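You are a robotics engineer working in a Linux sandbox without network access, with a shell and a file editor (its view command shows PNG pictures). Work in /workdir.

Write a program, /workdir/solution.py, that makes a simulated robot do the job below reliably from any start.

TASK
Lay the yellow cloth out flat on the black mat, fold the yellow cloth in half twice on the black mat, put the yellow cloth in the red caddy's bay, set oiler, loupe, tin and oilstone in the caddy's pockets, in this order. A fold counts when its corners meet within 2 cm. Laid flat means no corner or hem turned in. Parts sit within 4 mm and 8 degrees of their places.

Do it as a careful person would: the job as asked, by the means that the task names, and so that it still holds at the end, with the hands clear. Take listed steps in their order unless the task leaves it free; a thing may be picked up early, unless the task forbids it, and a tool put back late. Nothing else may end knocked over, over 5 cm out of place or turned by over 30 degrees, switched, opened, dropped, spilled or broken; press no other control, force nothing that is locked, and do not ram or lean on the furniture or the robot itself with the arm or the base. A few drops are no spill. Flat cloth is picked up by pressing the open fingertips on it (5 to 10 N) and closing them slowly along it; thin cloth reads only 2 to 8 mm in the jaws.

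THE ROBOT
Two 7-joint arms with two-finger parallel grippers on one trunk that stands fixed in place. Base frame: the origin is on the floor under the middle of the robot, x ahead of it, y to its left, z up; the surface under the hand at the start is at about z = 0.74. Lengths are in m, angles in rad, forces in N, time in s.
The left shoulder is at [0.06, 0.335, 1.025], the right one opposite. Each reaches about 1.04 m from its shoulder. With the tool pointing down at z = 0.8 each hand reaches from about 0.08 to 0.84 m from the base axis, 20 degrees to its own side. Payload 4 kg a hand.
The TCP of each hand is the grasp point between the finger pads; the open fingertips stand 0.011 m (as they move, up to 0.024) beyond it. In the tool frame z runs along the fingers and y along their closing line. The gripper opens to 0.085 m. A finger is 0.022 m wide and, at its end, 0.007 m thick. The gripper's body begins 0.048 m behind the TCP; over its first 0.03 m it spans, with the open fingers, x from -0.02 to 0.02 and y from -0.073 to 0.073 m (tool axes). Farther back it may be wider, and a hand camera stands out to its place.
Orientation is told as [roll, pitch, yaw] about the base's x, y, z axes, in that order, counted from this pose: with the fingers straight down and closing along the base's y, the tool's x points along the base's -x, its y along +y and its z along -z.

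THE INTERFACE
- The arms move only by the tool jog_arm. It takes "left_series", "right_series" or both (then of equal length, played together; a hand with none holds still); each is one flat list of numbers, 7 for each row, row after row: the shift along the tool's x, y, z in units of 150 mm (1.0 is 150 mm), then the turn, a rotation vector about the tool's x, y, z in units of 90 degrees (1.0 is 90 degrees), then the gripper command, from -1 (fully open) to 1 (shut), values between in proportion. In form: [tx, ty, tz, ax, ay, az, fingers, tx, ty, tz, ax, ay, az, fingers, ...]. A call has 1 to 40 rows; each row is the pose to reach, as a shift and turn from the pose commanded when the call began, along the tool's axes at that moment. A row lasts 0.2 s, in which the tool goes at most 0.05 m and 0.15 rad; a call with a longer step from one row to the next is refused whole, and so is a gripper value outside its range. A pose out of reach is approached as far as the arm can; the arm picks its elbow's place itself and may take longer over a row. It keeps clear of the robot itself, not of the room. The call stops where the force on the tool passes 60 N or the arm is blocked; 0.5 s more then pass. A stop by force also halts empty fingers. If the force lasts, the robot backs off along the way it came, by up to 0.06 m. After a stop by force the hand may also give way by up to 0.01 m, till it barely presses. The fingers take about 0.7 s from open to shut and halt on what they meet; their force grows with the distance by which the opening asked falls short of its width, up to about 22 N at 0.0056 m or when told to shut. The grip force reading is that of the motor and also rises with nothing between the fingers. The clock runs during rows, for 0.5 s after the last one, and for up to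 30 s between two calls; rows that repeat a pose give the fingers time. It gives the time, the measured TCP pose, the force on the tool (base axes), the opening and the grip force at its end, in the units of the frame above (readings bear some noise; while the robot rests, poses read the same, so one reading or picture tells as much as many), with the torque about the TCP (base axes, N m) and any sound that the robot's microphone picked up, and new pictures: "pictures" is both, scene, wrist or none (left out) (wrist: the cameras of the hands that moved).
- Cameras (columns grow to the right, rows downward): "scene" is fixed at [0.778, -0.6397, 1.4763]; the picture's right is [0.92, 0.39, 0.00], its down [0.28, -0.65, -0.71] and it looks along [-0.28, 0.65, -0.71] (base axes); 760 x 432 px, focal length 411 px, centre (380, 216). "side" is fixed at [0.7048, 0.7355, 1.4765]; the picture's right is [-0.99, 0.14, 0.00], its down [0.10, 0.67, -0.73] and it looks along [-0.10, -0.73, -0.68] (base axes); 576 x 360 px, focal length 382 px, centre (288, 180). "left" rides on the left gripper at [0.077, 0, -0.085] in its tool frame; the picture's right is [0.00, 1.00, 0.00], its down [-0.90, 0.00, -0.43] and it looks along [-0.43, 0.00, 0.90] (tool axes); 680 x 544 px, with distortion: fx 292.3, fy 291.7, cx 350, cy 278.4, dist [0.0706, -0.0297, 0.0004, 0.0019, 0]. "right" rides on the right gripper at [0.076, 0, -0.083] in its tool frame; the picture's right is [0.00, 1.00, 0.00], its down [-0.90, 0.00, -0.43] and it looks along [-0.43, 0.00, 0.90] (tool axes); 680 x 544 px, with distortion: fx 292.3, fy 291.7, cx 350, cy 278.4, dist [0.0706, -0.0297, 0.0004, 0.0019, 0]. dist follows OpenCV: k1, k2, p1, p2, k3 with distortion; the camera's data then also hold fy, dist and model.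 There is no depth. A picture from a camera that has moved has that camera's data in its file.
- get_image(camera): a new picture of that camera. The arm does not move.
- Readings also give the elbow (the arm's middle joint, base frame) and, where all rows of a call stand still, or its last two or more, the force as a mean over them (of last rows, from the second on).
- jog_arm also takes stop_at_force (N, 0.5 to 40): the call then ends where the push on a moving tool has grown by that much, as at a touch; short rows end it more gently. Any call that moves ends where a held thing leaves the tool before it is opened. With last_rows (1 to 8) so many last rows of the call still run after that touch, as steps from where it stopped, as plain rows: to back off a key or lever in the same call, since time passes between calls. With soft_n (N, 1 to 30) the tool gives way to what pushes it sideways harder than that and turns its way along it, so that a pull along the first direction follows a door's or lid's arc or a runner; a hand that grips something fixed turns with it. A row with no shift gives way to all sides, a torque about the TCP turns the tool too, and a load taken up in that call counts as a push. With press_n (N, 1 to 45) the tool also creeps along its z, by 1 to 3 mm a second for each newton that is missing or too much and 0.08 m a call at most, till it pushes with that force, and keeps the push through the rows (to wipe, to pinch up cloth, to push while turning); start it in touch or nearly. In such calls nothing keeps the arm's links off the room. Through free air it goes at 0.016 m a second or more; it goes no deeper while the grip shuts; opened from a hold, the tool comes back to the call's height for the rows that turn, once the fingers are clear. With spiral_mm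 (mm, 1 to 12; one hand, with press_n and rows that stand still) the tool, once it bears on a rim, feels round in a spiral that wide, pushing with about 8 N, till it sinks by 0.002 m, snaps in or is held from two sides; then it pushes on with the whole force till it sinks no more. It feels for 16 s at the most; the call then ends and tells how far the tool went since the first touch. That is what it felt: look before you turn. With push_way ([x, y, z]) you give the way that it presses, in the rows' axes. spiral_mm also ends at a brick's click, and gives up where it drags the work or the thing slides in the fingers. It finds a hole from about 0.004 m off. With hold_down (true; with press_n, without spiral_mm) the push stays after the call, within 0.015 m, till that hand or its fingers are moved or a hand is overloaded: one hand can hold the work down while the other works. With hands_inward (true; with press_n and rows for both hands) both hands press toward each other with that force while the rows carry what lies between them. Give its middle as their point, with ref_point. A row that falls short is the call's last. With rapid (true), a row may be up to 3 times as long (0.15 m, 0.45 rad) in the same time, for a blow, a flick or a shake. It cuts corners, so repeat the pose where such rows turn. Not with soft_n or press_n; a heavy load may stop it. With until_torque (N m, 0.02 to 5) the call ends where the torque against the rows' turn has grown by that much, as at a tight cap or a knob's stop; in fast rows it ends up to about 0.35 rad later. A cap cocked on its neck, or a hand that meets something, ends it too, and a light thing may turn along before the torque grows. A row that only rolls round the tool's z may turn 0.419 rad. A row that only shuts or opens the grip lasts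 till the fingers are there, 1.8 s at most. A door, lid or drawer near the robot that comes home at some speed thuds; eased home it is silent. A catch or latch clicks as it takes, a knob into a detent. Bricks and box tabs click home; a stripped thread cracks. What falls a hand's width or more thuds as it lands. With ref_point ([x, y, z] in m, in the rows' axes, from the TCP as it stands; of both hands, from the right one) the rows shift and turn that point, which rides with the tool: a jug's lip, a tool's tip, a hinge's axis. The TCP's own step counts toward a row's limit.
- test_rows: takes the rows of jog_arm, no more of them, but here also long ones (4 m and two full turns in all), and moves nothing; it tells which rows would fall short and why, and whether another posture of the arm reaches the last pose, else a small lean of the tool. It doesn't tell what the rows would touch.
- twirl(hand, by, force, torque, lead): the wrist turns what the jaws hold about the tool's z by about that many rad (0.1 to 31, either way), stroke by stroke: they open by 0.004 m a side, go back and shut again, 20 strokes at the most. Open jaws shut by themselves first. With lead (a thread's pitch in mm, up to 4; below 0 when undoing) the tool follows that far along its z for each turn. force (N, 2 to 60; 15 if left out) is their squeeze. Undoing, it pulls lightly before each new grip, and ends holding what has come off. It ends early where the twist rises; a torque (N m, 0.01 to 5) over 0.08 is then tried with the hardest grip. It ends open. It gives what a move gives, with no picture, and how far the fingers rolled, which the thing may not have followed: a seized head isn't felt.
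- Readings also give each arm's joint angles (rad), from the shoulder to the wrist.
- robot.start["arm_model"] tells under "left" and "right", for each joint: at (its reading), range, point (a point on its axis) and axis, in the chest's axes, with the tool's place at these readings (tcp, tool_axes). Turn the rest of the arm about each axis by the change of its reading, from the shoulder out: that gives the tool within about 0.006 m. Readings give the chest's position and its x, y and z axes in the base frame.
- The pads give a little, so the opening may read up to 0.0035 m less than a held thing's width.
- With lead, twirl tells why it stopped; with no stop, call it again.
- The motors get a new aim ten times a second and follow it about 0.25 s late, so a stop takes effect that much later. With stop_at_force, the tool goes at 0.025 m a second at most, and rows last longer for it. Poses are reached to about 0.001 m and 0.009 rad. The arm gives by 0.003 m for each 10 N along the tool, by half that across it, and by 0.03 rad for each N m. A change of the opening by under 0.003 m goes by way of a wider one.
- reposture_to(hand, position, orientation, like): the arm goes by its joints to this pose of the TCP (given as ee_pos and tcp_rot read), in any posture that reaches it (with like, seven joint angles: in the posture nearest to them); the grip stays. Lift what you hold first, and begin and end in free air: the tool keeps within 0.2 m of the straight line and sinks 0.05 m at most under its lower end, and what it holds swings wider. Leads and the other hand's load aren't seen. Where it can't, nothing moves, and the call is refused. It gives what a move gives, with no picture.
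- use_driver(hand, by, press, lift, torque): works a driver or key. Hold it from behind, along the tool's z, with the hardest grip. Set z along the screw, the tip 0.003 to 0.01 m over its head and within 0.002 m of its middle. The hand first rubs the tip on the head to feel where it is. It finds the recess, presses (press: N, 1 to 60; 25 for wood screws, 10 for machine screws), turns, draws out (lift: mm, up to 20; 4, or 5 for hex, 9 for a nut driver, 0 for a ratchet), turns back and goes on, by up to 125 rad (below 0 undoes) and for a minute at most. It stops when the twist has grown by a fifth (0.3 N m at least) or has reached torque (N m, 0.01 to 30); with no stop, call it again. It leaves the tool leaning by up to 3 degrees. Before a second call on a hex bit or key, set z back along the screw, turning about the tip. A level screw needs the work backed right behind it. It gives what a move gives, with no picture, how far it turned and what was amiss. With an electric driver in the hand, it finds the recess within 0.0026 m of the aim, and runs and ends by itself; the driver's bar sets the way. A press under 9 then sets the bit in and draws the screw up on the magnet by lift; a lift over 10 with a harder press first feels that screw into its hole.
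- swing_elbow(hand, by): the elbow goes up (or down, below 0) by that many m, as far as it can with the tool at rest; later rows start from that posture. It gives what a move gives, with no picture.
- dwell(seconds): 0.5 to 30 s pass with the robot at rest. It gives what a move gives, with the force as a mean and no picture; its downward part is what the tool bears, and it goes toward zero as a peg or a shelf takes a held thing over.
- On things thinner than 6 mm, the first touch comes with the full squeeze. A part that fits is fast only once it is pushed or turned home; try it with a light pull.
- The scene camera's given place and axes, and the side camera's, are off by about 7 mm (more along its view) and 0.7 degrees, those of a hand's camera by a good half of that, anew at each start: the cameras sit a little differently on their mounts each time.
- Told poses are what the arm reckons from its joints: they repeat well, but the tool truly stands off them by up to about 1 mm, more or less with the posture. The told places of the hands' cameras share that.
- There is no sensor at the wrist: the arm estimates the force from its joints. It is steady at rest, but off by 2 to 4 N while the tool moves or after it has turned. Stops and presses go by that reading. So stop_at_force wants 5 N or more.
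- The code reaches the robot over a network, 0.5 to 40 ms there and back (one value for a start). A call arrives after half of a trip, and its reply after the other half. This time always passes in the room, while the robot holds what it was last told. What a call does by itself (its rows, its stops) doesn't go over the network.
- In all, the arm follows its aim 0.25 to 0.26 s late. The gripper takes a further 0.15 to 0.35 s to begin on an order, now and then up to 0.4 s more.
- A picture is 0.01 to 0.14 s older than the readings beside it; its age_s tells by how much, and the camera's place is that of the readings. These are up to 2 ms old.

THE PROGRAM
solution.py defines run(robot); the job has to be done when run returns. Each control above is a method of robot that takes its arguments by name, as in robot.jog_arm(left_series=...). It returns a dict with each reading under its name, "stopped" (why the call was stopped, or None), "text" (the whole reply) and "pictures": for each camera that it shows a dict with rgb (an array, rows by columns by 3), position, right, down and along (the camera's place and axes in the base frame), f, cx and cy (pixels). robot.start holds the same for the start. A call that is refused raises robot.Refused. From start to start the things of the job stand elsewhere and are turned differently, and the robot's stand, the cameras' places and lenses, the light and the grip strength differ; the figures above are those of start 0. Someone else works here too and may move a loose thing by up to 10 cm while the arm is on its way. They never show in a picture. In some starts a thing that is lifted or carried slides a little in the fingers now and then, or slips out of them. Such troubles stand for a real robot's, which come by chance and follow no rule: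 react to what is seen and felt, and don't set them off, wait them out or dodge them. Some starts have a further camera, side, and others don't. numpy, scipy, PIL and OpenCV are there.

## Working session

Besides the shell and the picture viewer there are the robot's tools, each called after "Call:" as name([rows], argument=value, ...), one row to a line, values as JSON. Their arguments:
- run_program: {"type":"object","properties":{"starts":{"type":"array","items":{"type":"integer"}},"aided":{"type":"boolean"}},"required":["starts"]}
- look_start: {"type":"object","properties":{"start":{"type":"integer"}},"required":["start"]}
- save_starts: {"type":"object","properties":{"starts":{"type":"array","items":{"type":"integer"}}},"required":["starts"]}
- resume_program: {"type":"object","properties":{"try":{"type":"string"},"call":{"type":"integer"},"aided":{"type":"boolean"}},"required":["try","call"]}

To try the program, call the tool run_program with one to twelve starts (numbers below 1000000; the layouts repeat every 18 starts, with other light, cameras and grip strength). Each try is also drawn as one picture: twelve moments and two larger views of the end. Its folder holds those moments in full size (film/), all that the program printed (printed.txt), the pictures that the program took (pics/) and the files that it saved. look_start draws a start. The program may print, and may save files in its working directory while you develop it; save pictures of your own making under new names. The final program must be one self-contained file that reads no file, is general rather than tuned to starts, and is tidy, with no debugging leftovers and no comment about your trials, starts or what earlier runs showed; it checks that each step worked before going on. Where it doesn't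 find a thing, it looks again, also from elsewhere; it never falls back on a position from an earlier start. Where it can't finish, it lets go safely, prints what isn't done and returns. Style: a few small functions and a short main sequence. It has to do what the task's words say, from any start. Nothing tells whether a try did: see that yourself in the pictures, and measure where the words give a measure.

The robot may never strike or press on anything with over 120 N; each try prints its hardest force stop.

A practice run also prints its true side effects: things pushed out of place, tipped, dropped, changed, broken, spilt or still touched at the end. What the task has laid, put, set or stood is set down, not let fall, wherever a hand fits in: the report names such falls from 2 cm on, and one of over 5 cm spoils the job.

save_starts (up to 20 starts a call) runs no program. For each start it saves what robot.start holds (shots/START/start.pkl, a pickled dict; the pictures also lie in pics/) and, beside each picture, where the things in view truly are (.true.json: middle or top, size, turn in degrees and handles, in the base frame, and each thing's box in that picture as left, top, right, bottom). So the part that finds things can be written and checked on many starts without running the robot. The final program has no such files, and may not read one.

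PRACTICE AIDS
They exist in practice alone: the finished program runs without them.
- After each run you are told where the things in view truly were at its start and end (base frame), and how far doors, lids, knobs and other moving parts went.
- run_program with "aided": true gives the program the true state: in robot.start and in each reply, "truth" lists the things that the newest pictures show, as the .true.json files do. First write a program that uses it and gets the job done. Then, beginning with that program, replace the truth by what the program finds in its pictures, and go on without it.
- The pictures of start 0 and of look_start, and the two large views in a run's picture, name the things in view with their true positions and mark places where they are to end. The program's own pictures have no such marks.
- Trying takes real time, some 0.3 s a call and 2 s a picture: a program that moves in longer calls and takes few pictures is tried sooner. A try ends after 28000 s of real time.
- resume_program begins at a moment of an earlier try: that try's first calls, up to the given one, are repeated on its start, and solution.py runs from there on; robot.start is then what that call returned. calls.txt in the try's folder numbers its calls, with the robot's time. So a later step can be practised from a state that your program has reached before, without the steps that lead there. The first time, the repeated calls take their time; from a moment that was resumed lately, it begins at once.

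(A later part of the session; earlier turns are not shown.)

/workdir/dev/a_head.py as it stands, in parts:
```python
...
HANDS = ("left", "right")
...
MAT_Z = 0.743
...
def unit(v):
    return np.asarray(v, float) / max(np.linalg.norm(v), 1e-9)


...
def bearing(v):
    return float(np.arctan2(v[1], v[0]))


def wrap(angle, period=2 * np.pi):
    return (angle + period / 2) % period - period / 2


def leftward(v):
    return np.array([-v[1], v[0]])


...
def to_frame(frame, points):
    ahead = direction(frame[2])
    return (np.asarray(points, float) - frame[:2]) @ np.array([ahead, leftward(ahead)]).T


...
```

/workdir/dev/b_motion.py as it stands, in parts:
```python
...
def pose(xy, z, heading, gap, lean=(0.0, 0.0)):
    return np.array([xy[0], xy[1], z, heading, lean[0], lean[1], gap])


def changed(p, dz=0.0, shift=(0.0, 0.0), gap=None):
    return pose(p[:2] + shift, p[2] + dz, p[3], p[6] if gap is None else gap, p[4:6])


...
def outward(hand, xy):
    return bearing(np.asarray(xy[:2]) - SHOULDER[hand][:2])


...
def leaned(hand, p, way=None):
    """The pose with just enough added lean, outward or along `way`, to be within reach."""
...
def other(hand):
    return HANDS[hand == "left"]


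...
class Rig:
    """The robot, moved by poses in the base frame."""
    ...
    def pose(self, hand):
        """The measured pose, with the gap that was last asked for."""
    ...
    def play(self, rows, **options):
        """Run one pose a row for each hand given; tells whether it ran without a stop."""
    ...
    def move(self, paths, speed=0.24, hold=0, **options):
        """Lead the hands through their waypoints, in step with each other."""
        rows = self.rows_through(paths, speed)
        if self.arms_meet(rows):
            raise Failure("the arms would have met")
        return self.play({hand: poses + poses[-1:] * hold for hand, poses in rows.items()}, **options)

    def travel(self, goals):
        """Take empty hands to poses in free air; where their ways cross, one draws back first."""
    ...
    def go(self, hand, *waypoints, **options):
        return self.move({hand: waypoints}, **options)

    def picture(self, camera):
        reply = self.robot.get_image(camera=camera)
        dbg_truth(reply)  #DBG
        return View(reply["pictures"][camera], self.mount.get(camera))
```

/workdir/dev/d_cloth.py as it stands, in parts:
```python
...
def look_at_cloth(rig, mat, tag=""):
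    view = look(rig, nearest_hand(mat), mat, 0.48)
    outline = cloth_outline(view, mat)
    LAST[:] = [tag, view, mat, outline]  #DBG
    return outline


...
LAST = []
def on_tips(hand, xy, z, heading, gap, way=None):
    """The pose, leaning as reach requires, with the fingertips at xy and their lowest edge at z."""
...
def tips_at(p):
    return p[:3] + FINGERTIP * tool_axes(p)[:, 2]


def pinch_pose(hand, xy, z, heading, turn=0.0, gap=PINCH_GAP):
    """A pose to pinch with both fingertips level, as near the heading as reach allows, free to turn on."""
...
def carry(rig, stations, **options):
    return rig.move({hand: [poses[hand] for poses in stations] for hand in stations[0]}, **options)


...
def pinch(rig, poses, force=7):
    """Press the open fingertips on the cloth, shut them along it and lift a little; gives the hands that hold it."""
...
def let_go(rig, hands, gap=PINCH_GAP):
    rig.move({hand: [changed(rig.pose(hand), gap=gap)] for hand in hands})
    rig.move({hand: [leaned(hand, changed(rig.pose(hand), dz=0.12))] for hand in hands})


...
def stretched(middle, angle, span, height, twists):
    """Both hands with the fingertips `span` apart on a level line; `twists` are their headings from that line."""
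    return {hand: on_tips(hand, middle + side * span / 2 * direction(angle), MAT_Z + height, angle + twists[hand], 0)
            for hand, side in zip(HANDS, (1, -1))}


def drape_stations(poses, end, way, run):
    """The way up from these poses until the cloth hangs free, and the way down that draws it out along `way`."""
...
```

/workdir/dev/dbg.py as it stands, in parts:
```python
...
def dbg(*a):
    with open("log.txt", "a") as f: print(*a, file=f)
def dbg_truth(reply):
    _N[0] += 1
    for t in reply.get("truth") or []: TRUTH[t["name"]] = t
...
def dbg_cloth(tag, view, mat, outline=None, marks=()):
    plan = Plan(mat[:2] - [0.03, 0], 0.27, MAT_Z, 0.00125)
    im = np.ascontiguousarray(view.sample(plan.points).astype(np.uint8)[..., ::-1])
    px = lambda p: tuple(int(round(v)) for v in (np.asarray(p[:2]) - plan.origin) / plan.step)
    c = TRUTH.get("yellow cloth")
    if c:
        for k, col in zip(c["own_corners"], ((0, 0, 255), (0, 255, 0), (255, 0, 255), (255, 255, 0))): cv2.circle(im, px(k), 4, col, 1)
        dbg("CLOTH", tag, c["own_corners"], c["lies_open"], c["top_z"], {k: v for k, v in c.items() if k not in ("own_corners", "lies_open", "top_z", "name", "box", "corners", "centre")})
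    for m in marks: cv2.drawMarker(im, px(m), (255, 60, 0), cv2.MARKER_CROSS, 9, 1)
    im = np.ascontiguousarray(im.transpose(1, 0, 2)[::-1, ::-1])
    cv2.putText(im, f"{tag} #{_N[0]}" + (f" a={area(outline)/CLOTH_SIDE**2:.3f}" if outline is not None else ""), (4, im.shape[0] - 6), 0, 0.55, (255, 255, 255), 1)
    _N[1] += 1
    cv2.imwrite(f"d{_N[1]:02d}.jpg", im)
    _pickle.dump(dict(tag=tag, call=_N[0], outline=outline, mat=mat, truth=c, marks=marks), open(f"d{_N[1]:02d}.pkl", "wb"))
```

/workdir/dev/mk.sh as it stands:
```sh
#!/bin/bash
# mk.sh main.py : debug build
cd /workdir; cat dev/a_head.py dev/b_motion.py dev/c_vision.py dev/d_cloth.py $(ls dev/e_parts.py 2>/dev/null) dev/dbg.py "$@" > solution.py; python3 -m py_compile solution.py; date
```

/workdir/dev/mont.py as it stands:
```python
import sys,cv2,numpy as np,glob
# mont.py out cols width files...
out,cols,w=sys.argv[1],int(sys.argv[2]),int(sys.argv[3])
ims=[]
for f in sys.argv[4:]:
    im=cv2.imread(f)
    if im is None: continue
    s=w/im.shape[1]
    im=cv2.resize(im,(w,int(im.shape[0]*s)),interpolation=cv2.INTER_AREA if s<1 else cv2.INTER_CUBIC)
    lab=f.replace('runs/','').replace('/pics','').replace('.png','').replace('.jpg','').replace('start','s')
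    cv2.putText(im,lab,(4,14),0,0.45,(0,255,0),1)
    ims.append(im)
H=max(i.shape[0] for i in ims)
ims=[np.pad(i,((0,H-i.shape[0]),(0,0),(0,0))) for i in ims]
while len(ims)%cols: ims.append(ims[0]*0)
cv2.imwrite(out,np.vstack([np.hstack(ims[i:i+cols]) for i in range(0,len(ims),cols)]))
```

```bash
cd /workdir && cat > dev/e5.py <<'E'

def corners_of(outline, frame):
    local = to_frame(frame, outline)
    return np.array([outline[np.argmax(local @ d)] for d in ((-1, -1), (1, -1), (1, 1), (-1, 1))])

def side_look(rig):
    rig.picture("scene")

def run(robot):
    rig = Rig(robot); dbg_truth(robot.start); _N[0] = 0
    rig.mount["left"] = np.array([-0.0064, 0.0001, -0.0002, -0.0038, -0.0004, 0.0059])
    rig.mount["right"] = np.array([0.0032, -0.0111, 0.0289, 0.0051, 0.0016, 0.0023])
    mat = np.array([0.67, 0.045, 0])
    o = look_at_cloth(rig, mat)
    c = corners_of(o, mat)
    mids = {"right": (c[0] + c[1]) / 2, "left": (c[2] + c[3]) / 2}
    line = unit(mids["left"] - mids["right"])
    poses = {}
    for hand, side in zip(HANDS, (1, -1)):
        edge = o[np.argmin(np.linalg.norm(o - mids[hand], axis=1))]
        poses[hand] = on_tips(hand, edge - side * 0.016 * line, MAT_Z, bearing(-side * line), 0.05, -side * line)
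    dbg_cloth(*LAST, [tips_at(p) for p in poses.values()])
    dbg(pinch(rig, poses))
    left, right = (tips_at(poses[hand])[:2] for hand in HANDS)
    middle, angle, span = (left + right) / 2, bearing(left - right), np.linalg.norm(left - right)
    twists = {hand: poses[hand][3] - angle for hand in HANDS}
    way = np.array([-1.0, 0])
    carry(rig, [stretched(middle - way * s, angle, span, h, twists) for s, h in ((0, 0.14), (0.09, 0.16))], speed=0.1, hold=2, pictures="both")
    carry(rig, [stretched(middle - way * s, angle, span, h, twists) for s, h in ((0.075, 0.12), (-0.04, 0.02), (-0.07, 0.004))], speed=0.1, pictures="both")
    let_go(rig, HANDS)
    o = look_at_cloth(rig, mat)
    c = corners_of(o, mat)
    line = unit(c[1] + c[2] - c[0] - c[3])
    hand = "right"
    p = on_tips(hand, c.mean(0), MAT_Z, bearing(line), 0.07, line)
    dbg_cloth(*LAST, [tips_at(p)])
    dbg(pinch(rig, {hand: p}))
    way = -leftward(line)
    rig.go(hand, *[on_tips(hand, c.mean(0) - way * s, MAT_Z + h, p[3], 0, line) for s, h in ((0, 0.14), (0.07, 0.17))], speed=0.1, hold=2, pictures="both")
    rig.go(hand, *[on_tips(hand, c.mean(0) - way * s, MAT_Z + h, p[3], 0, line) for s, h in ((0.055, 0.12), (-0.06, 0.02), (-0.09, 0.005))], speed=0.1, pictures="both")
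    let_go(rig, [hand])
    o = look_at_cloth(rig, mat)
    dbg_cloth(*LAST)
E
dev/mk.sh dev/e5.py
```

```text
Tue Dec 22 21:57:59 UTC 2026
```

Call:
resume_program(try="005_start8", call=78, aided=true)

```text
start 8: the program ran to its end; ended at 248 s after 22 calls; force stops 0; side effects: none; picture: runs/006_start8/film.png
truly, at the start (base frame, m): yellow cloth middle [0.43, -0.202, 0.757], its own corners [[0.357, -0.255, 0.74], [0.36, -0.185, 0.741], [0.487, -0.177, 0.741], [0.448, -0.279, 0.756]], 28% lying open; black mat top [0.67, 0.045, 0.743], turned -90.0 degrees; red caddy's bay top [0.732, -0.31, 0.744], turned -90.0 degrees; black loupe middle [0.504, -0.301, 0.76], turned -127.0 degrees; small oiler middle [0.506, -0.379, 0.799], turned 106.0 degrees; marking blue tin middle [0.339, -0.17, 0.757], turned -19.0 degrees; orange oilstone middle [0.347, -0.284, 0.753], turned 60.0 degrees; red caddy middle [0.7, -0.31, 0.755], turned -90.0 degrees; blue lead middle [0.562, -0.575, 0.746]
truly, at the end (base frame, m): yellow cloth middle [0.661, -0.016, 0.752], its own corners [[0.735, 0.051, 0.748], [0.717, 0.033, 0.745], [0.713, 0.058, 0.746], [0.735, 0.007, 0.748]], 24% lying open; black mat top [0.67, 0.045, 0.743], turned -90.0 degrees; red caddy's bay top [0.732, -0.31, 0.744], turned -90.0 degrees; black loupe middle [0.504, -0.301, 0.76], turned -127.0 degrees; small oiler middle [0.506, -0.379, 0.799], turned 106.0 degrees; marking blue tin middle [0.341, -0.166, 0.756], turned -7.0 degrees; orange oilstone middle [0.347, -0.284, 0.752], turned 60.0 degrees; red caddy middle [0.7, -0.31, 0.755], turned -90.0 degrees; blue lead middle [0.562, -0.575, 0.746]; blue plug middle [0.682, -0.533, 0.751], turned -90.0 degrees
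truly, parts that move: door lever turns from 0 (shut) to 40 (open) degrees: -0 at the start, -0 to -0 on the way, -0 at the end
```

```bash
cd /workdir; cut -c1-300 runs/006_start8/log.txt; ls runs/006_start8/pics/*.png | xargs -n1 basename | tr '\n' ' '; python3 dev/mont.py /tmp/m.png 3 600 runs/006_start8/d0*.jpg $(ls runs/006_start8/pics/*right.png | tail -6)
```

```text
  #1 t=192.8 real=328  | l [0.61, 0.073, 1.132, -0.449, 0.106, -0.05] gap=0.0852 F=[1.3, -1.2, 0.9] | r [0.45, -0.315, 0.999, 0.049, -0.002, -0.003] gap=0.0852 F=[-0.9, 1.9, 0.1]
CLOTH  [[0.808, 0.159, 0.748], [0.538, 0.158, 0.744], [0.545, -0.14, 0.748], [0.802, -0.129, 0.752]] 0.96 0.759 {}
  #3 t=196.3 real=332  | r [0.67, -0.11, 0.898, 1.564, -0.002, -0.002] gap=0.0501 F=[1.1, 1.3, 0.9] | l [0.675, 0.142, 0.899, -1.58, -0.002, -0.002] gap=0.0497 F=[0.0, -1.3, 0.8]
  #4 t=198.6 real=334  | l [0.676, 0.142, 0.772, -1.587, 0.001, -0.002] gap=0.0497 F=[0.7, -0.7, 0.4] | r [0.671, -0.113, 0.773, 1.554, 0.002, 0.007] gap=0.0501 F=[1.3, 0.8, 2.0]
  #5 t=208.2 real=354 {'press_n': 7} | l [0.676, 0.141, 0.768, -1.589, 0.007, 0.002] gap=0.0032 F=[-1.4, -0.7, 6.9] | r [0.67, -0.112, 0.77, 1.554, -0.001, 0.008] gap=0.0029 F=[0.7, 1.0, 5.8]
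  #6 t=209.5 real=359 {'pictures': 'wrist'} | l [0.676, 0.143, 0.79, -1.58, -0.002, -0.005] gap=0.0023 F=[0.1, -0.1, 0.5] | r [0.67, -0.113, 0.79, 1.552, 0.003, -0.003] gap=0.0029 F=[2.0, 2.1, -0.9]
['left', 'right']
  #7 t=212.7 real=370 {'pictures': 'both'} | l [0.761, 0.142, 0.929, -1.589, 0.149, -0.04] gap=0.0023 F=[1.2, -1.0, -0.1] | r [0.756, -0.113, 0.928, 1.562, 0.149, 0.049] gap=0.0029 F=[1.5, -0.7, 0.8]
  #8 t=216.6 real=382 {'pictures': 'both'} | l [0.607, 0.142, 0.772, -1.583, 0.003, 0.001] gap=0.0023 F=[0.9, 0.4, 2.3] | r [0.6, -0.111, 0.772, 1.554, -0.0, -0.002] gap=0.0029 F=[2.1, 0.8, 0.8]
  #9 t=218.0 real=386  | l [0.607, 0.142, 0.77, -1.582, 0.003, 0.002] gap=0.0352 F=[0.2, 0.2, -0.4] | r [0.6, -0.111, 0.772, 1.554, -0.0, -0.002] gap=0.0348 F=[2.1, 1.1, 0.8]
  #10 t=219.2 real=388  | l [0.607, 0.143, 0.891, -1.583, 0.006, 0.002] gap=0.0352 F=[-0.3, -1.2, 0.2] | r [0.6, -0.111, 0.892, 1.554, 0.002, -0.0] gap=0.0348 F=[1.5, 1.4, -0.7]
  #11 t=222.3 real=390  | l [0.611, 0.073, 1.132, -0.447, 0.105, -0.052] gap=0.0852 F=[0.4, 1.4, 0.1] | r [0.451, -0.316, 0.999, 0.051, 0.002, 0.003] gap=0.0852 F=[-0.7, 0.9, 0.1]
CLOTH  [[0.734, 0.165, 0.748], [0.729, 0.152, 0.744], [0.705, -0.144, 0.744], [0.735, -0.13, 0.745]] 0.52 0.757 {}
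  #13 t=225.6 real=394  | l [0.449, 0.378, 1.0, 0.107, 0.0, -0.002] gap=0.0852 F=[1.9, -0.5, -0.5] | r [0.662, 0.018, 0.897, 0.009, 0.035, 0.018] gap=0.0751 F=[0.5, 1.3, -0.4]
  #14 t=227.1 real=395  | r [0.663, 0.017, 0.772, 0.011, -0.004, -0.003] gap=0.0705 F=[-0.5, 2.4, 1.1]
  #15 t=235.4 real=415 {'press_n': 7} | r [0.664, 0.018, 0.77, 0.009, 0.005, 0.002] gap=0.0036 F=[1.3, 4.0, 6.5]
  #16 t=236.6 real=419 {'pictures': 'wrist'} | r [0.662, 0.017, 0.788, 0.007, -0.007, 0.002] gap=0.0036 F=[0.6, 2.4, 0.9]
['right']
  #17 t=239.8 real=430 {'pictures': 'both'} | r [0.658, 0.088, 0.939, 0.003, 0.22, -0.001] gap=0.0036 F=[0.9, 2.1, 0.0]
  #18 t=242.9 real=442 {'pictures': 'both'} | r [0.665, -0.071, 0.776, 0.009, -0.0, 0.002] gap=0.004 F=[0.6, 3.2, 3.5]
  #19 t=244.1 real=445  | r [0.664, -0.073, 0.773, 0.009, -0.003, -0.007] gap=0.0348 F=[-0.1, 0.9, 1.9]
  #20 t=245.2 real=447  | r [0.664, -0.073, 0.893, 0.007, -0.003, -0.005] gap=0.0348 F=[0.9, 1.7, -1.3]
  #21 t=248.2 real=449  | l [0.612, 0.075, 1.134, -0.439, 0.11, -0.051] gap=0.0852 F=[0.6, -0.1, 1.0] | r [0.45, -0.316, 0.998, 0.049, 0.002, 0.005] gap=0.0852 F=[0.5, 3.2, 0.6]
CLOTH  [[0.735, 0.051, 0.748], [0.717, 0.033, 0.745], [0.713, 0.058, 0.746], [0.735, 0.007, 0.748]] 0.24 0.773 {}
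105_left.png 111_left.png 111_right.png 112_left.png 112_right.png 112_scene.png 113_left.png 113_right.png 113_scene.png 117_left.png 122_right.png 123_right.png 123_scene.png 124_right.png 124_scene.png 128_left.png 
```

View /tmp/m.png

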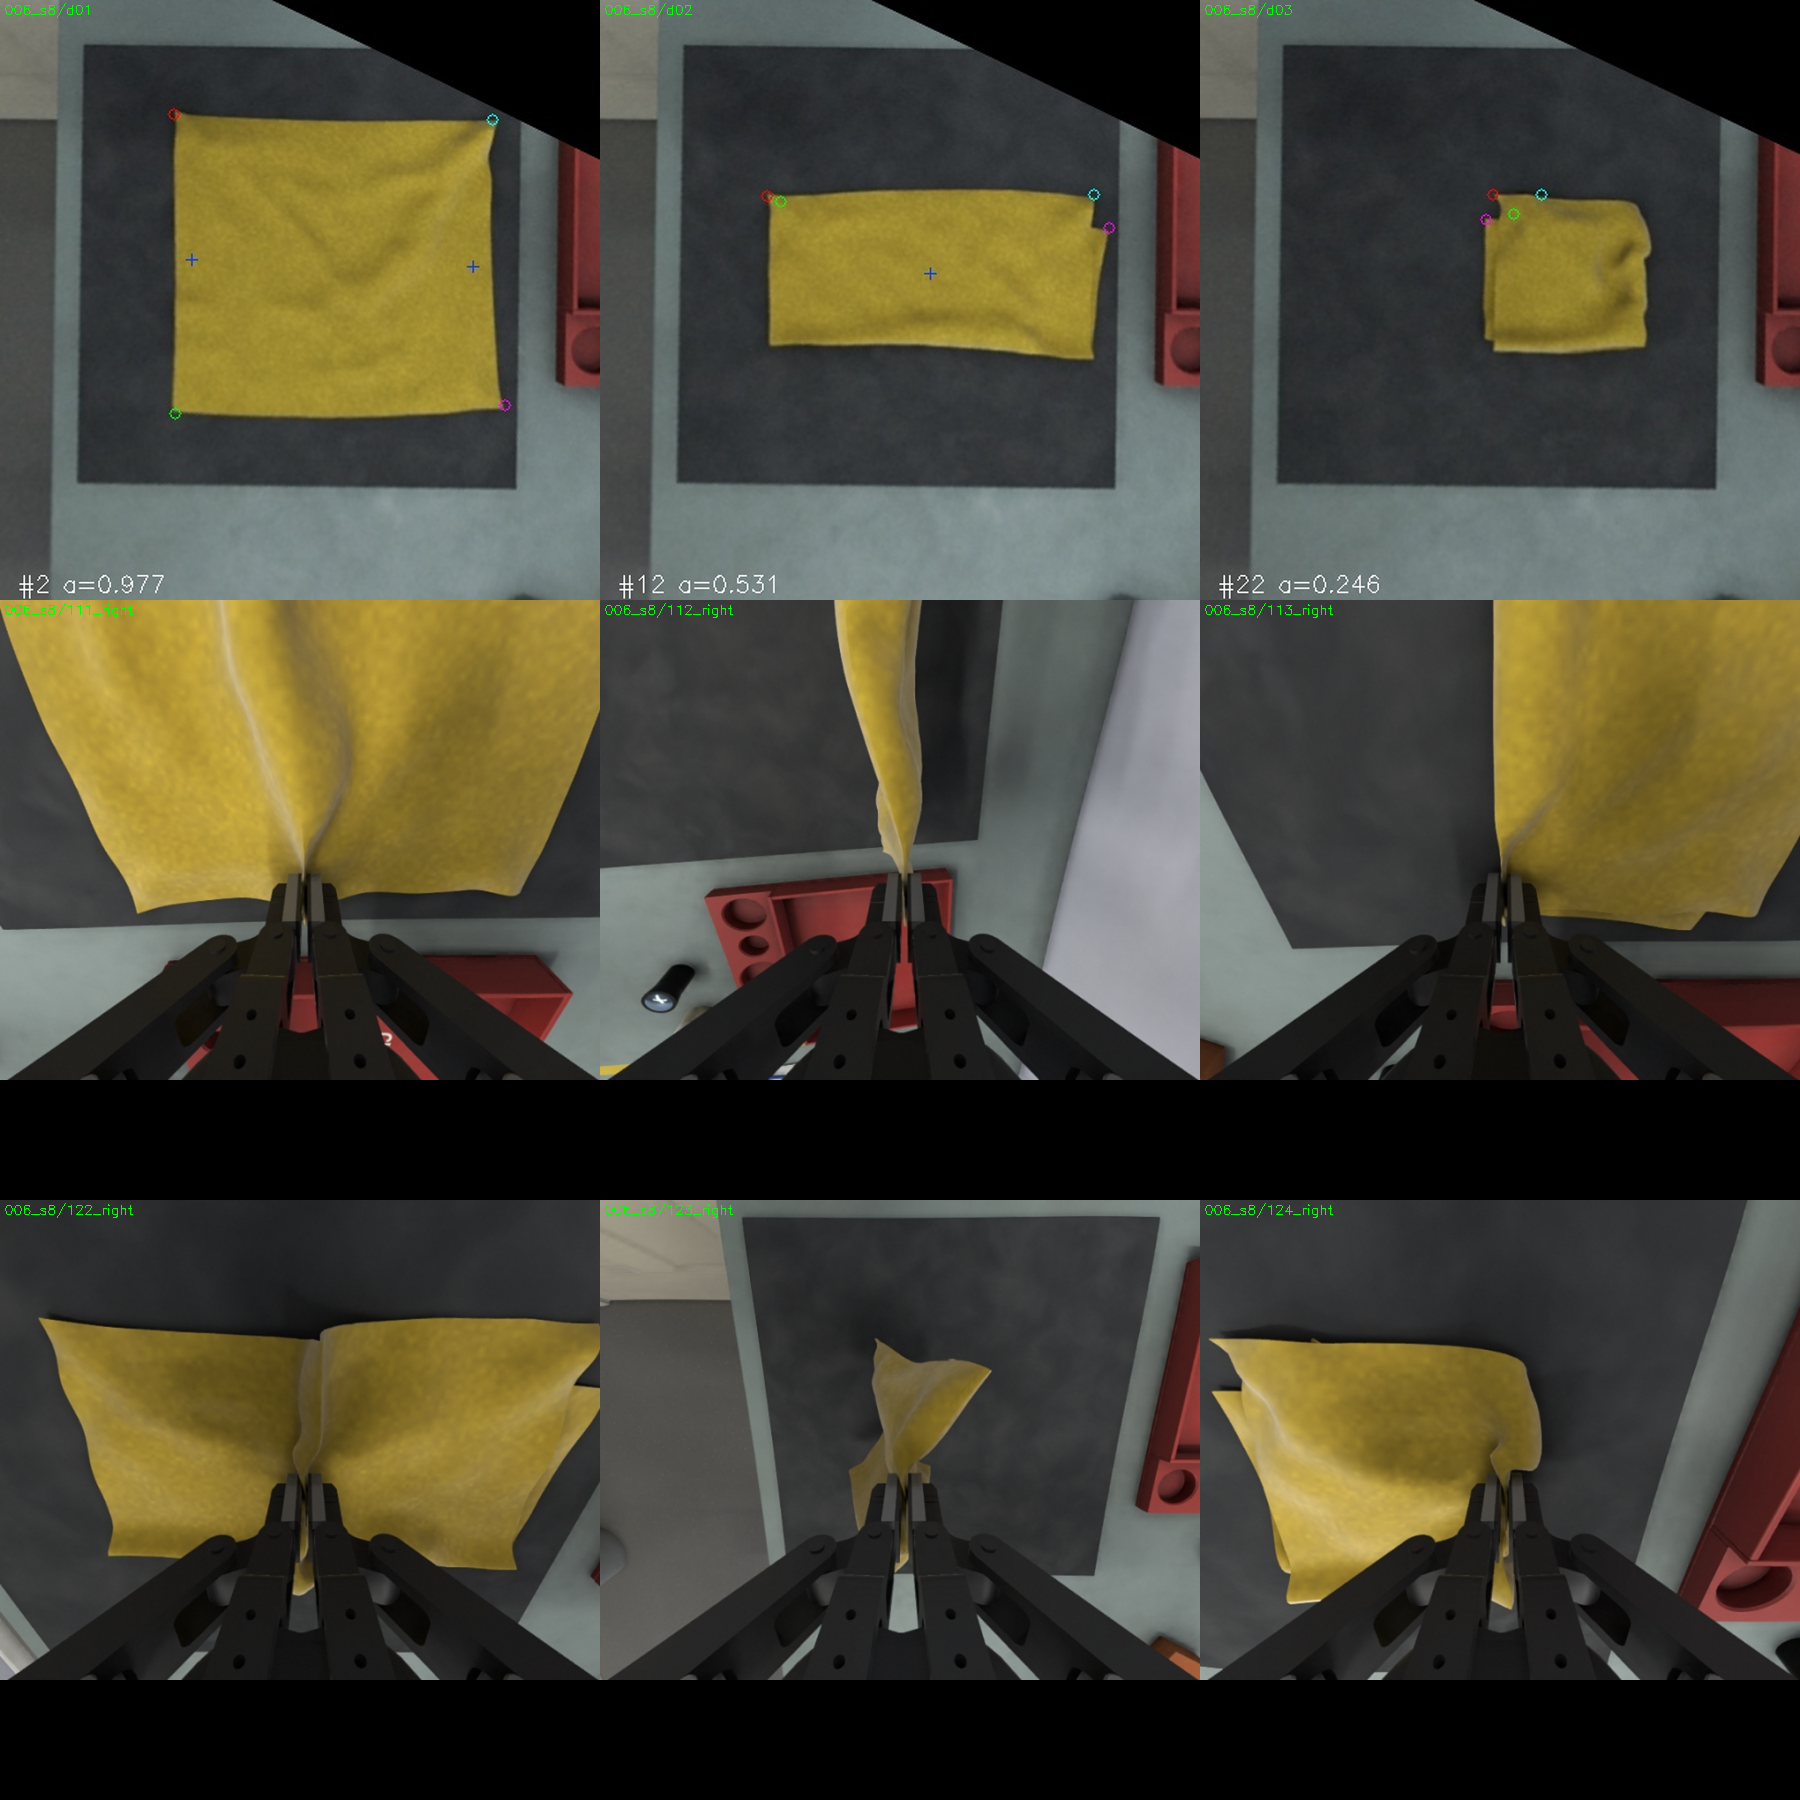

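```bash
cd /workdir && cat > dev/e6.py <<'E'

def corners_of(outline, frame):
    local = to_frame(frame, outline)
    return np.array([outline[np.argmax(local @ d)] for d in ((-1, -1), (1, -1), (1, 1), (-1, 1))])

def stroke(rig, hand, corner, opposite, force, begin):
    way = unit(corner - opposite)
    hold = other(hand)
    spot = opposite + 0.07 * way
    hp = on_tips(hold, spot, MAT_Z, outward(hold, spot), 0.05)
    heading = outward(hand, corner) + wrap(bearing(way) - outward(hand, corner), np.pi)
    a, b = (on_tips(hand, corner + s * way, MAT_Z, heading, 0.0) for s in (-begin, 0.025))
    rig.travel({hold: leaned(hold, changed(hp, dz=0.1)), hand: leaned(hand, changed(a, dz=0.1))})
    rig.picture(hand)
    carry(rig, [{hold: changed(hp, dz=dz), hand: changed(a, dz=dz)} for dz in (0.03, 0.012, 0.004)])
    rig.play({hold: [rig.pose(hold)] * 3}, press_n=8, hold_down=True)
    p = rig.pose(hand)
    rig.move({hand: [p, p, p + (b - a)]}, speed=0.04, press_n=force)
    rig.move({h: [leaned(h, changed(rig.pose(h), dz=0.1))] for h in HANDS}, pictures="wrist")

def run(robot):
    rig = Rig(robot); dbg_truth(robot.start); _N[0] = 0
    rig.mount["left"] = np.array([-0.0064, 0.0001, -0.0002, -0.0038, -0.0004, 0.0059])
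    rig.mount["right"] = np.array([0.0032, -0.0111, 0.0289, 0.0051, 0.0016, 0.0023])
    mat = np.array([0.67, 0.045, 0])
    o = look_at_cloth(rig, mat); dbg_cloth(*LAST)
    c = corners_of(o, mat)
    stroke(rig, "right", c[1], c[3], 3, 0.07)
    o = look_at_cloth(rig, mat); dbg_cloth(*LAST)
    c = corners_of(o, mat)
    stroke(rig, "left", c[2], c[0], 3, 0.07)
    o = look_at_cloth(rig, mat); dbg_cloth(*LAST)
E
dev/mk.sh dev/e6.py
```

```text
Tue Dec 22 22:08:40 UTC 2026
```

Call:
resume_program(try="005_start8", call=78, aided=true)

```text
start 8: the program crashed; ended at 211 s after 12 calls; force stops 0; side effects: wiper is still touched; picture: runs/007_start8/film.png
truly, at the start (base frame, m): yellow cloth middle [0.43, -0.202, 0.757], its own corners [[0.357, -0.255, 0.74], [0.36, -0.185, 0.741], [0.487, -0.177, 0.741], [0.448, -0.279, 0.756]], 28% lying open; black mat top [0.67, 0.045, 0.743], turned -90.0 degrees; red caddy's bay top [0.732, -0.31, 0.744], turned -90.0 degrees; black loupe middle [0.504, -0.301, 0.76], turned -127.0 degrees; small oiler middle [0.506, -0.379, 0.799], turned 106.0 degrees; marking blue tin middle [0.339, -0.17, 0.757], turned -19.0 degrees; orange oilstone middle [0.347, -0.284, 0.753], turned 60.0 degrees; red caddy middle [0.7, -0.31, 0.755], turned -90.0 degrees; blue lead middle [0.562, -0.575, 0.746]
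truly, at the end (base frame, m): yellow cloth middle [0.447, -0.437, 0.88], its own corners [[0.516, -0.426, 0.791], [0.351, -0.41, 0.741], [0.527, -0.461, 0.835], [0.499, -0.425, 1.019]], 20% lying open; black mat top [0.67, 0.045, 0.743], turned -90.0 degrees; red caddy's bay top [0.732, -0.31, 0.744], turned -90.0 degrees; black loupe middle [0.478, -0.322, 0.755], turned -57.0 degrees; small oiler middle [0.506, -0.379, 0.799], turned 106.0 degrees; marking blue tin middle [0.341, -0.166, 0.756], turned -7.0 degrees; orange oilstone middle [0.347, -0.284, 0.752], turned 60.0 degrees; red caddy middle [0.7, -0.31, 0.755], turned -90.0 degrees; blue lead middle [0.562, -0.575, 0.746]; blue plug middle [0.682, -0.533, 0.751], turned -90.0 degrees; blue plug middle [0.682, -0.617, 0.751], turned -90.0 degrees
Traceback (most recent call last):
  File "solution.py", line 729, in run
    stroke(rig, "left", c[2], c[0], 3, 0.07)
    ~~~~~~^^^^^^^^^^^^^^^^^^^^^^^^^^^^^^^^^^
  File "solution.py", line 711, in stroke
    rig.travel({hold: leaned(hold, changed(hp, dz=0.1)), hand: leaned(hand, changed(a, dz=0.1))})
    ~~~~~~~~~~^^^^^^^^^^^^^^^^^^^^^^^^^^^^^^^^^^^^^^^^^^^^^^^^^^^^^^^^^^^^^^^^^^^^^^^^^^^^^^^^^^^
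  File "solution.py", line 218, in travel
    self.move(paths)
    ~~~~~~~~~^^^^^^^
  File "solution.py", line 209, in move
    raise Failure("the arms would have met")
<run_path>.Failure: the arms would have met
```

```bash
cd /workdir; cut -c1-300 runs/007_start8/log.txt; ls runs/007_start8/pics/*.png | xargs -n1 basename | tr '\n' ' '
```

```text
  #1 t=192.8 real=4  | l [0.61, 0.073, 1.132, -0.449, 0.106, -0.05] gap=0.0852 F=[1.0, -1.6, 0.4] | r [0.45, -0.315, 1.0, 0.049, -0.002, -0.003] gap=0.0852 F=[-0.8, 1.8, -0.2]
CLOTH  [[0.808, 0.159, 0.748], [0.538, 0.158, 0.744], [0.545, -0.14, 0.748], [0.802, -0.129, 0.752]] 0.96 0.759 {}
  #3 t=196.2 real=9  | l [0.588, 0.106, 0.869, -0.402, 0.005, -0.005] gap=0.0501 F=[1.5, -0.6, 1.0] | r [0.749, -0.077, 0.87, -0.833, 0.127, 0.055] gap=0.0 F=[-0.1, 1.6, 1.3]
  #5 t=197.6 real=12  | l [0.588, 0.108, 0.772, -0.409, -0.006, 0.005] gap=0.0501 F=[2.1, -1.7, 0.0] | r [0.75, -0.076, 0.772, -0.843, 0.078, 0.022] gap=0.0 F=[0.1, 0.3, 2.3]
  #6 t=198.8 real=15 {'press_n': 8, 'hold_down': True} | l [0.589, 0.107, 0.765, -0.409, -0.002, 0.003] gap=0.0504 F=[-0.4, 0.5, 7.1]
  #7 t=202.1 real=25 {'press_n': 3} | r [0.809, -0.142, 0.769, -0.844, 0.192, 0.048] gap=0.0 F=[-4.6, 6.6, 0.8]
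  #8 t=204.0 real=31 {'pictures': 'wrist'} | l [0.59, 0.106, 0.858, -0.409, -0.005, 0.002] gap=0.0504 F=[2.8, -1.2, 0.8] | r [0.811, -0.147, 0.868, -0.845, 0.232, 0.058] gap=0.0 F=[0.8, 0.7, 1.2]
  #9 t=207.3 real=42  | l [0.609, 0.074, 1.134, -0.446, 0.11, -0.049] gap=0.0852 F=[0.3, -0.4, 1.1] | r [0.449, -0.314, 0.999, 0.053, 0.007, 0.0] gap=0.0852 F=[0.0, 1.9, -1.0]
CLOTH  [[0.543, -0.345, 0.755], [0.441, -0.199, 0.741], [0.517, -0.352, 0.78], [0.489, -0.369, 0.967]] 0.22 0.992 {}
  #11 t=209.8 real=50  | l [0.459, 0.368, 1.05, 0.004, 0.004, -0.002] gap=0.0852 F=[0.3, 0.1, -0.3]
  #12 t=210.7 real=53  | r [0.46, -0.369, 1.05, 0.006, -0.002, 0.003] gap=0.0852 F=[0.2, 2.4, -0.8]
106_left.png 108_right.png 113_left.png 113_right.png 115_left.png 
```

```bash
cd /workdir && ls runs/007_start8/film; python3 dev/mont.py /tmp/m.png 2 680 runs/007_start8/pics/{108_right,113_right,113_left}.png $(ls runs/007_start8/film/* | tail -1)
```

```text
00_188s.png
01_188s.png
02_199s.png
03_199s.png
04_199s.png
05_199s.png
06_210s.png
07_210s.png
08_210s.png
09_210s.png
10_211s.png
11_211s.png
```

View /tmp/m.png

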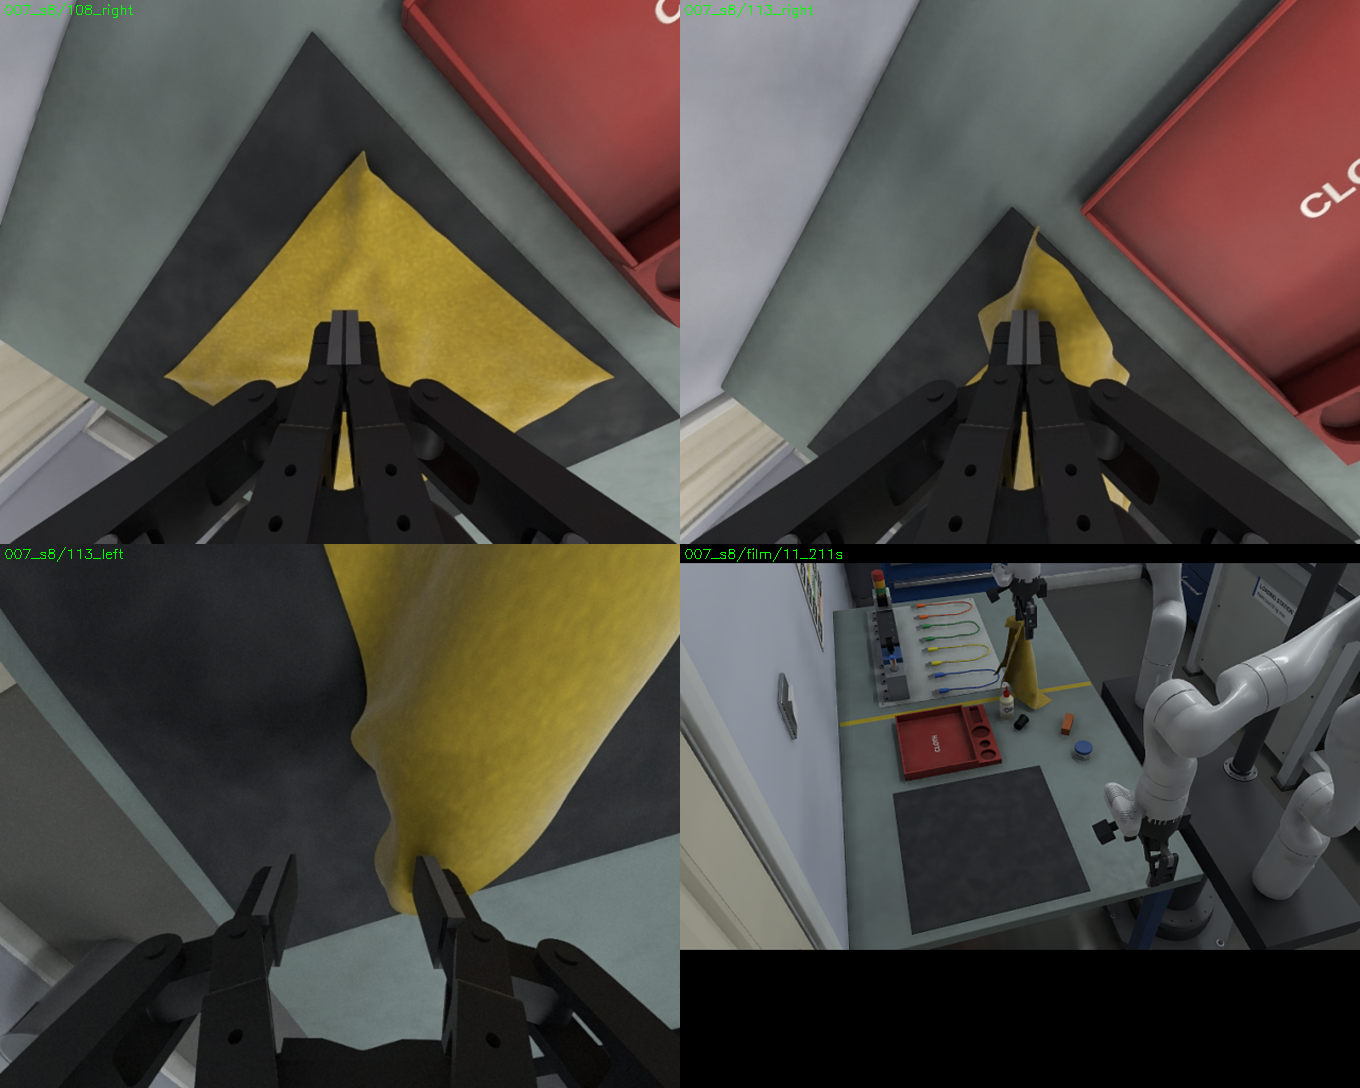

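```bash
cd /workdir && python3 - <<'E'
p='/workdir/dev/dbg.py'; s=open(p).read()
s=s.replace('''c["top_z"], {k: v''','''c["top_z"], "hems", np.linalg.norm(np.array(c["own_corners"]) - np.roll(c["own_corners"], -1, 0), axis=1).round(3).tolist(), {k: v''')
open(p,'w').write(s)
E
cat > dev/e6.py <<'E'

def corners_of(outline, frame):
    local = to_frame(frame, outline)
    return np.array([outline[np.argmax(local @ d)] for d in ((-1, -1), (1, -1), (1, 1), (-1, 1))])

def drag(rig, spots, shift):
    poses = {h: on_tips(h, s, MAT_Z, 0.0, 0.02) for h, s in zip(HANDS, spots)}
    rig.travel({h: leaned(h, changed(p, dz=0.1)) for h, p in poses.items()})
    carry(rig, [{h: changed(p, dz=dz) for h, p in poses.items()} for dz in (0.03, 0.012, 0.004, 0.0)], hold=2)
    carry(rig, [{h: changed(p, shift=shift) for h, p in poses.items()}], speed=0.05)
    rig.move({h: [leaned(h, changed(rig.pose(h), dz=0.1))] for h in HANDS}, pictures="wrist")

def relay(rig, mat, kind, near):
    o = look_at_cloth(rig, mat, kind); c = corners_of(o, mat)
    pts = (c[3], c[0]) if near else (c[2], c[1])
    line = unit(pts[0] - pts[1]); into = -leftward(line) if near else leftward(line)
    poses = {}
    for hand, side, pt in zip(HANDS, (1, -1), pts):
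        if kind == "A":
            d = unit(into - side * line); gap = 0.045
            poses[hand] = pinch_pose(hand, pt + 0.032 * d, MAT_Z, bearing(d), gap=gap)
        else:
            gap = 0.04
            poses[hand] = on_tips(hand, pt - side * 0.014 * line + 0.03 * into, MAT_Z, bearing(-side * line), gap, -side * line)
    dbg_cloth(*LAST, [tips_at(p) for p in poses.values()])
    hands = pinch(rig, poses)
    if len(hands) == 2:
        way = np.array([-1.0, 0]) if near else np.array([1.0, 0])
        up, down = drape_stations({hand: rig.pose(hand) for hand in HANDS}, mat[:2] + (0.13 if near else 0.1) * way, way, 0.31)
        carry(rig, up, hold=2)
        carry(rig, down, speed=0.18, pictures="wrist")
        ahead = way * gap / 2 * (kind == "C")
        rows = {hand: [changed(rig.pose(hand), dz=-0.002 * k, shift=ahead * k, gap=gap * k) for k in (0, 0, 0, 0.25, 0.5, 0.75, 1, 1, 1)] for hand in HANDS}
        rig.play(rows, press_n=5, pictures="wrist")
    let_go(rig, HANDS, gap)

def run(robot):
    rig = Rig(robot); dbg_truth(robot.start); _N[0] = 0
    rig.mount["left"] = np.array([-0.0064, 0.0001, -0.0002, -0.0038, -0.0004, 0.0059])
    rig.mount["right"] = np.array([0.0032, -0.0111, 0.0289, 0.0051, 0.0016, 0.0023])
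    mat = np.array([0.67, 0.045, 0])
    o = look_at_cloth(rig, mat); dbg_cloth(*LAST)
    c = corners_of(o, mat)
    drag(rig, [c[3] + [0.025, -0.03], c[0] + [0.025, 0.03]], np.array([-0.055, 0.02]))
    relay(rig, mat, "A", True)
    relay(rig, mat, "C", True)
    o = look_at_cloth(rig, mat); dbg_cloth(*LAST)
E
dev/mk.sh dev/e6.py
```

```text
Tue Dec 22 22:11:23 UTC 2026
```

Call:
resume_program(try="005_start8", call=78, aided=true)

```text
start 8: the program ran to its end; ended at 253 s after 27 calls; force stops 0; side effects: none; picture: runs/008_start8/film.png
truly, at the start (base frame, m): yellow cloth middle [0.43, -0.202, 0.757], its own corners [[0.357, -0.255, 0.74], [0.36, -0.185, 0.741], [0.487, -0.177, 0.741], [0.448, -0.279, 0.756]], 28% lying open; black mat top [0.67, 0.045, 0.743], turned -90.0 degrees; red caddy's bay top [0.732, -0.31, 0.744], turned -90.0 degrees; black loupe middle [0.504, -0.301, 0.76], turned -127.0 degrees; small oiler middle [0.506, -0.379, 0.799], turned 106.0 degrees; marking blue tin middle [0.339, -0.17, 0.757], turned -19.0 degrees; orange oilstone middle [0.347, -0.284, 0.753], turned 60.0 degrees; red caddy middle [0.7, -0.31, 0.755], turned -90.0 degrees; blue lead middle [0.562, -0.575, 0.746]
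truly, at the end (base frame, m): yellow cloth middle [0.629, 0.052, 0.746], its own corners [[0.754, 0.205, 0.747], [0.566, 0.185, 0.746], [0.537, -0.097, 0.744], [0.753, -0.093, 0.744]], 82% lying open; black mat top [0.67, 0.045, 0.743], turned -90.0 degrees; red caddy's bay top [0.732, -0.31, 0.744], turned -90.0 degrees; black loupe middle [0.504, -0.301, 0.76], turned -127.0 degrees; small oiler middle [0.506, -0.379, 0.799], turned 106.0 degrees; marking blue tin middle [0.341, -0.166, 0.756], turned -7.0 degrees; orange oilstone middle [0.347, -0.284, 0.752], turned 60.0 degrees; red caddy middle [0.7, -0.31, 0.755], turned -90.0 degrees; blue lead middle [0.562, -0.575, 0.746]; blue plug middle [0.682, -0.533, 0.751], turned -90.0 degrees
truly, parts that move: door lever turns from 0 (shut) to 40 (open) degrees: -0 at the start, -0 to -0 on the way, -0 at the end
```

```bash
cd /workdir; grep "CLOTH\|press_n\|#[45] " runs/008_start8/log.txt | cut -c1-300; ls runs/008_start8/pics/*.png | xargs -n1 basename | tr '\n' ' '; python3 dev/mont.py /tmp/m.png 4 430 runs/008_start8/d0*.jpg $(ls runs/008_start8/pics/*right.png | tail -7)
```

```text
CLOTH  [[0.808, 0.159, 0.748], [0.538, 0.158, 0.744], [0.545, -0.14, 0.748], [0.802, -0.129, 0.752]] 0.96 0.759 hems [0.27, 0.298, 0.257, 0.288] {}
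  #4 t=197.6 real=13  | l [0.567, 0.129, 0.769, 0.004, 0.002, 0.0] gap=0.02 F=[0.0, -1.1, 2.8] | r [0.568, -0.105, 0.769, 0.004, -0.004, 0.002] gap=0.0196 F=[0.1, 2.3, 3.2]
  #5 t=199.3 real=18  | l [0.512, 0.148, 0.769, 0.002, 0.0, 0.0] gap=0.02 F=[1.8, -0.2, 1.8] | r [0.515, -0.087, 0.769, 0.001, 0.004, -0.003] gap=0.0196 F=[1.6, 2.0, 4.6]
CLOTH A [[0.76, 0.179, 0.748], [0.483, 0.176, 0.744], [0.49, -0.121, 0.746], [0.76, -0.114, 0.745]] 0.99 0.752 hems [0.277, 0.297, 0.27, 0.293] {}
  #11 t=216.8 real=56 {'press_n': 7} | l [0.51, 0.153, 0.769, -0.774, 0.008, 0.002] gap=0.002 F=[0.5, -2.2, 5.6] | r [0.514, -0.091, 0.769, 0.807, 0.002, 0.005] gap=0.0032 F=[-0.3, 3.0, 7.0]
CLOTH C [[0.744, 0.185, 0.747], [0.472, 0.158, 0.744], [0.483, -0.118, 0.756], [0.747, -0.113, 0.744]] 0.92 0.756 hems [0.273, 0.276, 0.264, 0.298] {}
  #19 t=236.9 real=105 {'press_n': 7} | l [0.509, 0.147, 0.768, -1.552, 0.007, 0.002] gap=0.0023 F=[0.0, -0.4, 6.2] | r [0.513, -0.1, 0.769, 1.592, -0.0, 0.002] gap=0.0096 F=[1.4, 2.5, 5.2]
  #23 t=247.7 real=148 {'press_n': 5, 'pictures': 'wrist'} | l [0.52, 0.167, 0.768, -1.569, 0.003, -0.002] gap=0.0408 F=[1.1, 0.1, 4.7] | r [0.52, -0.076, 0.769, 1.575, -0.002, 0.003] gap=0.0404 F=[0.4, 1.7, 4.2]
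CLOTH  [[0.754, 0.205, 0.747], [0.566, 0.185, 0.746], [0.537, -0.097, 0.744], [0.753, -0.093, 0.744]] 0.82 0.762 hems [0.189, 0.283, 0.216, 0.298] {}
106_left.png 111_left.png 111_right.png 113_left.png 118_left.png 118_right.png 122_left.png 127_left.png 127_right.png 130_left.png 130_right.png 131_left.png 131_right.png 135_left.png 
```

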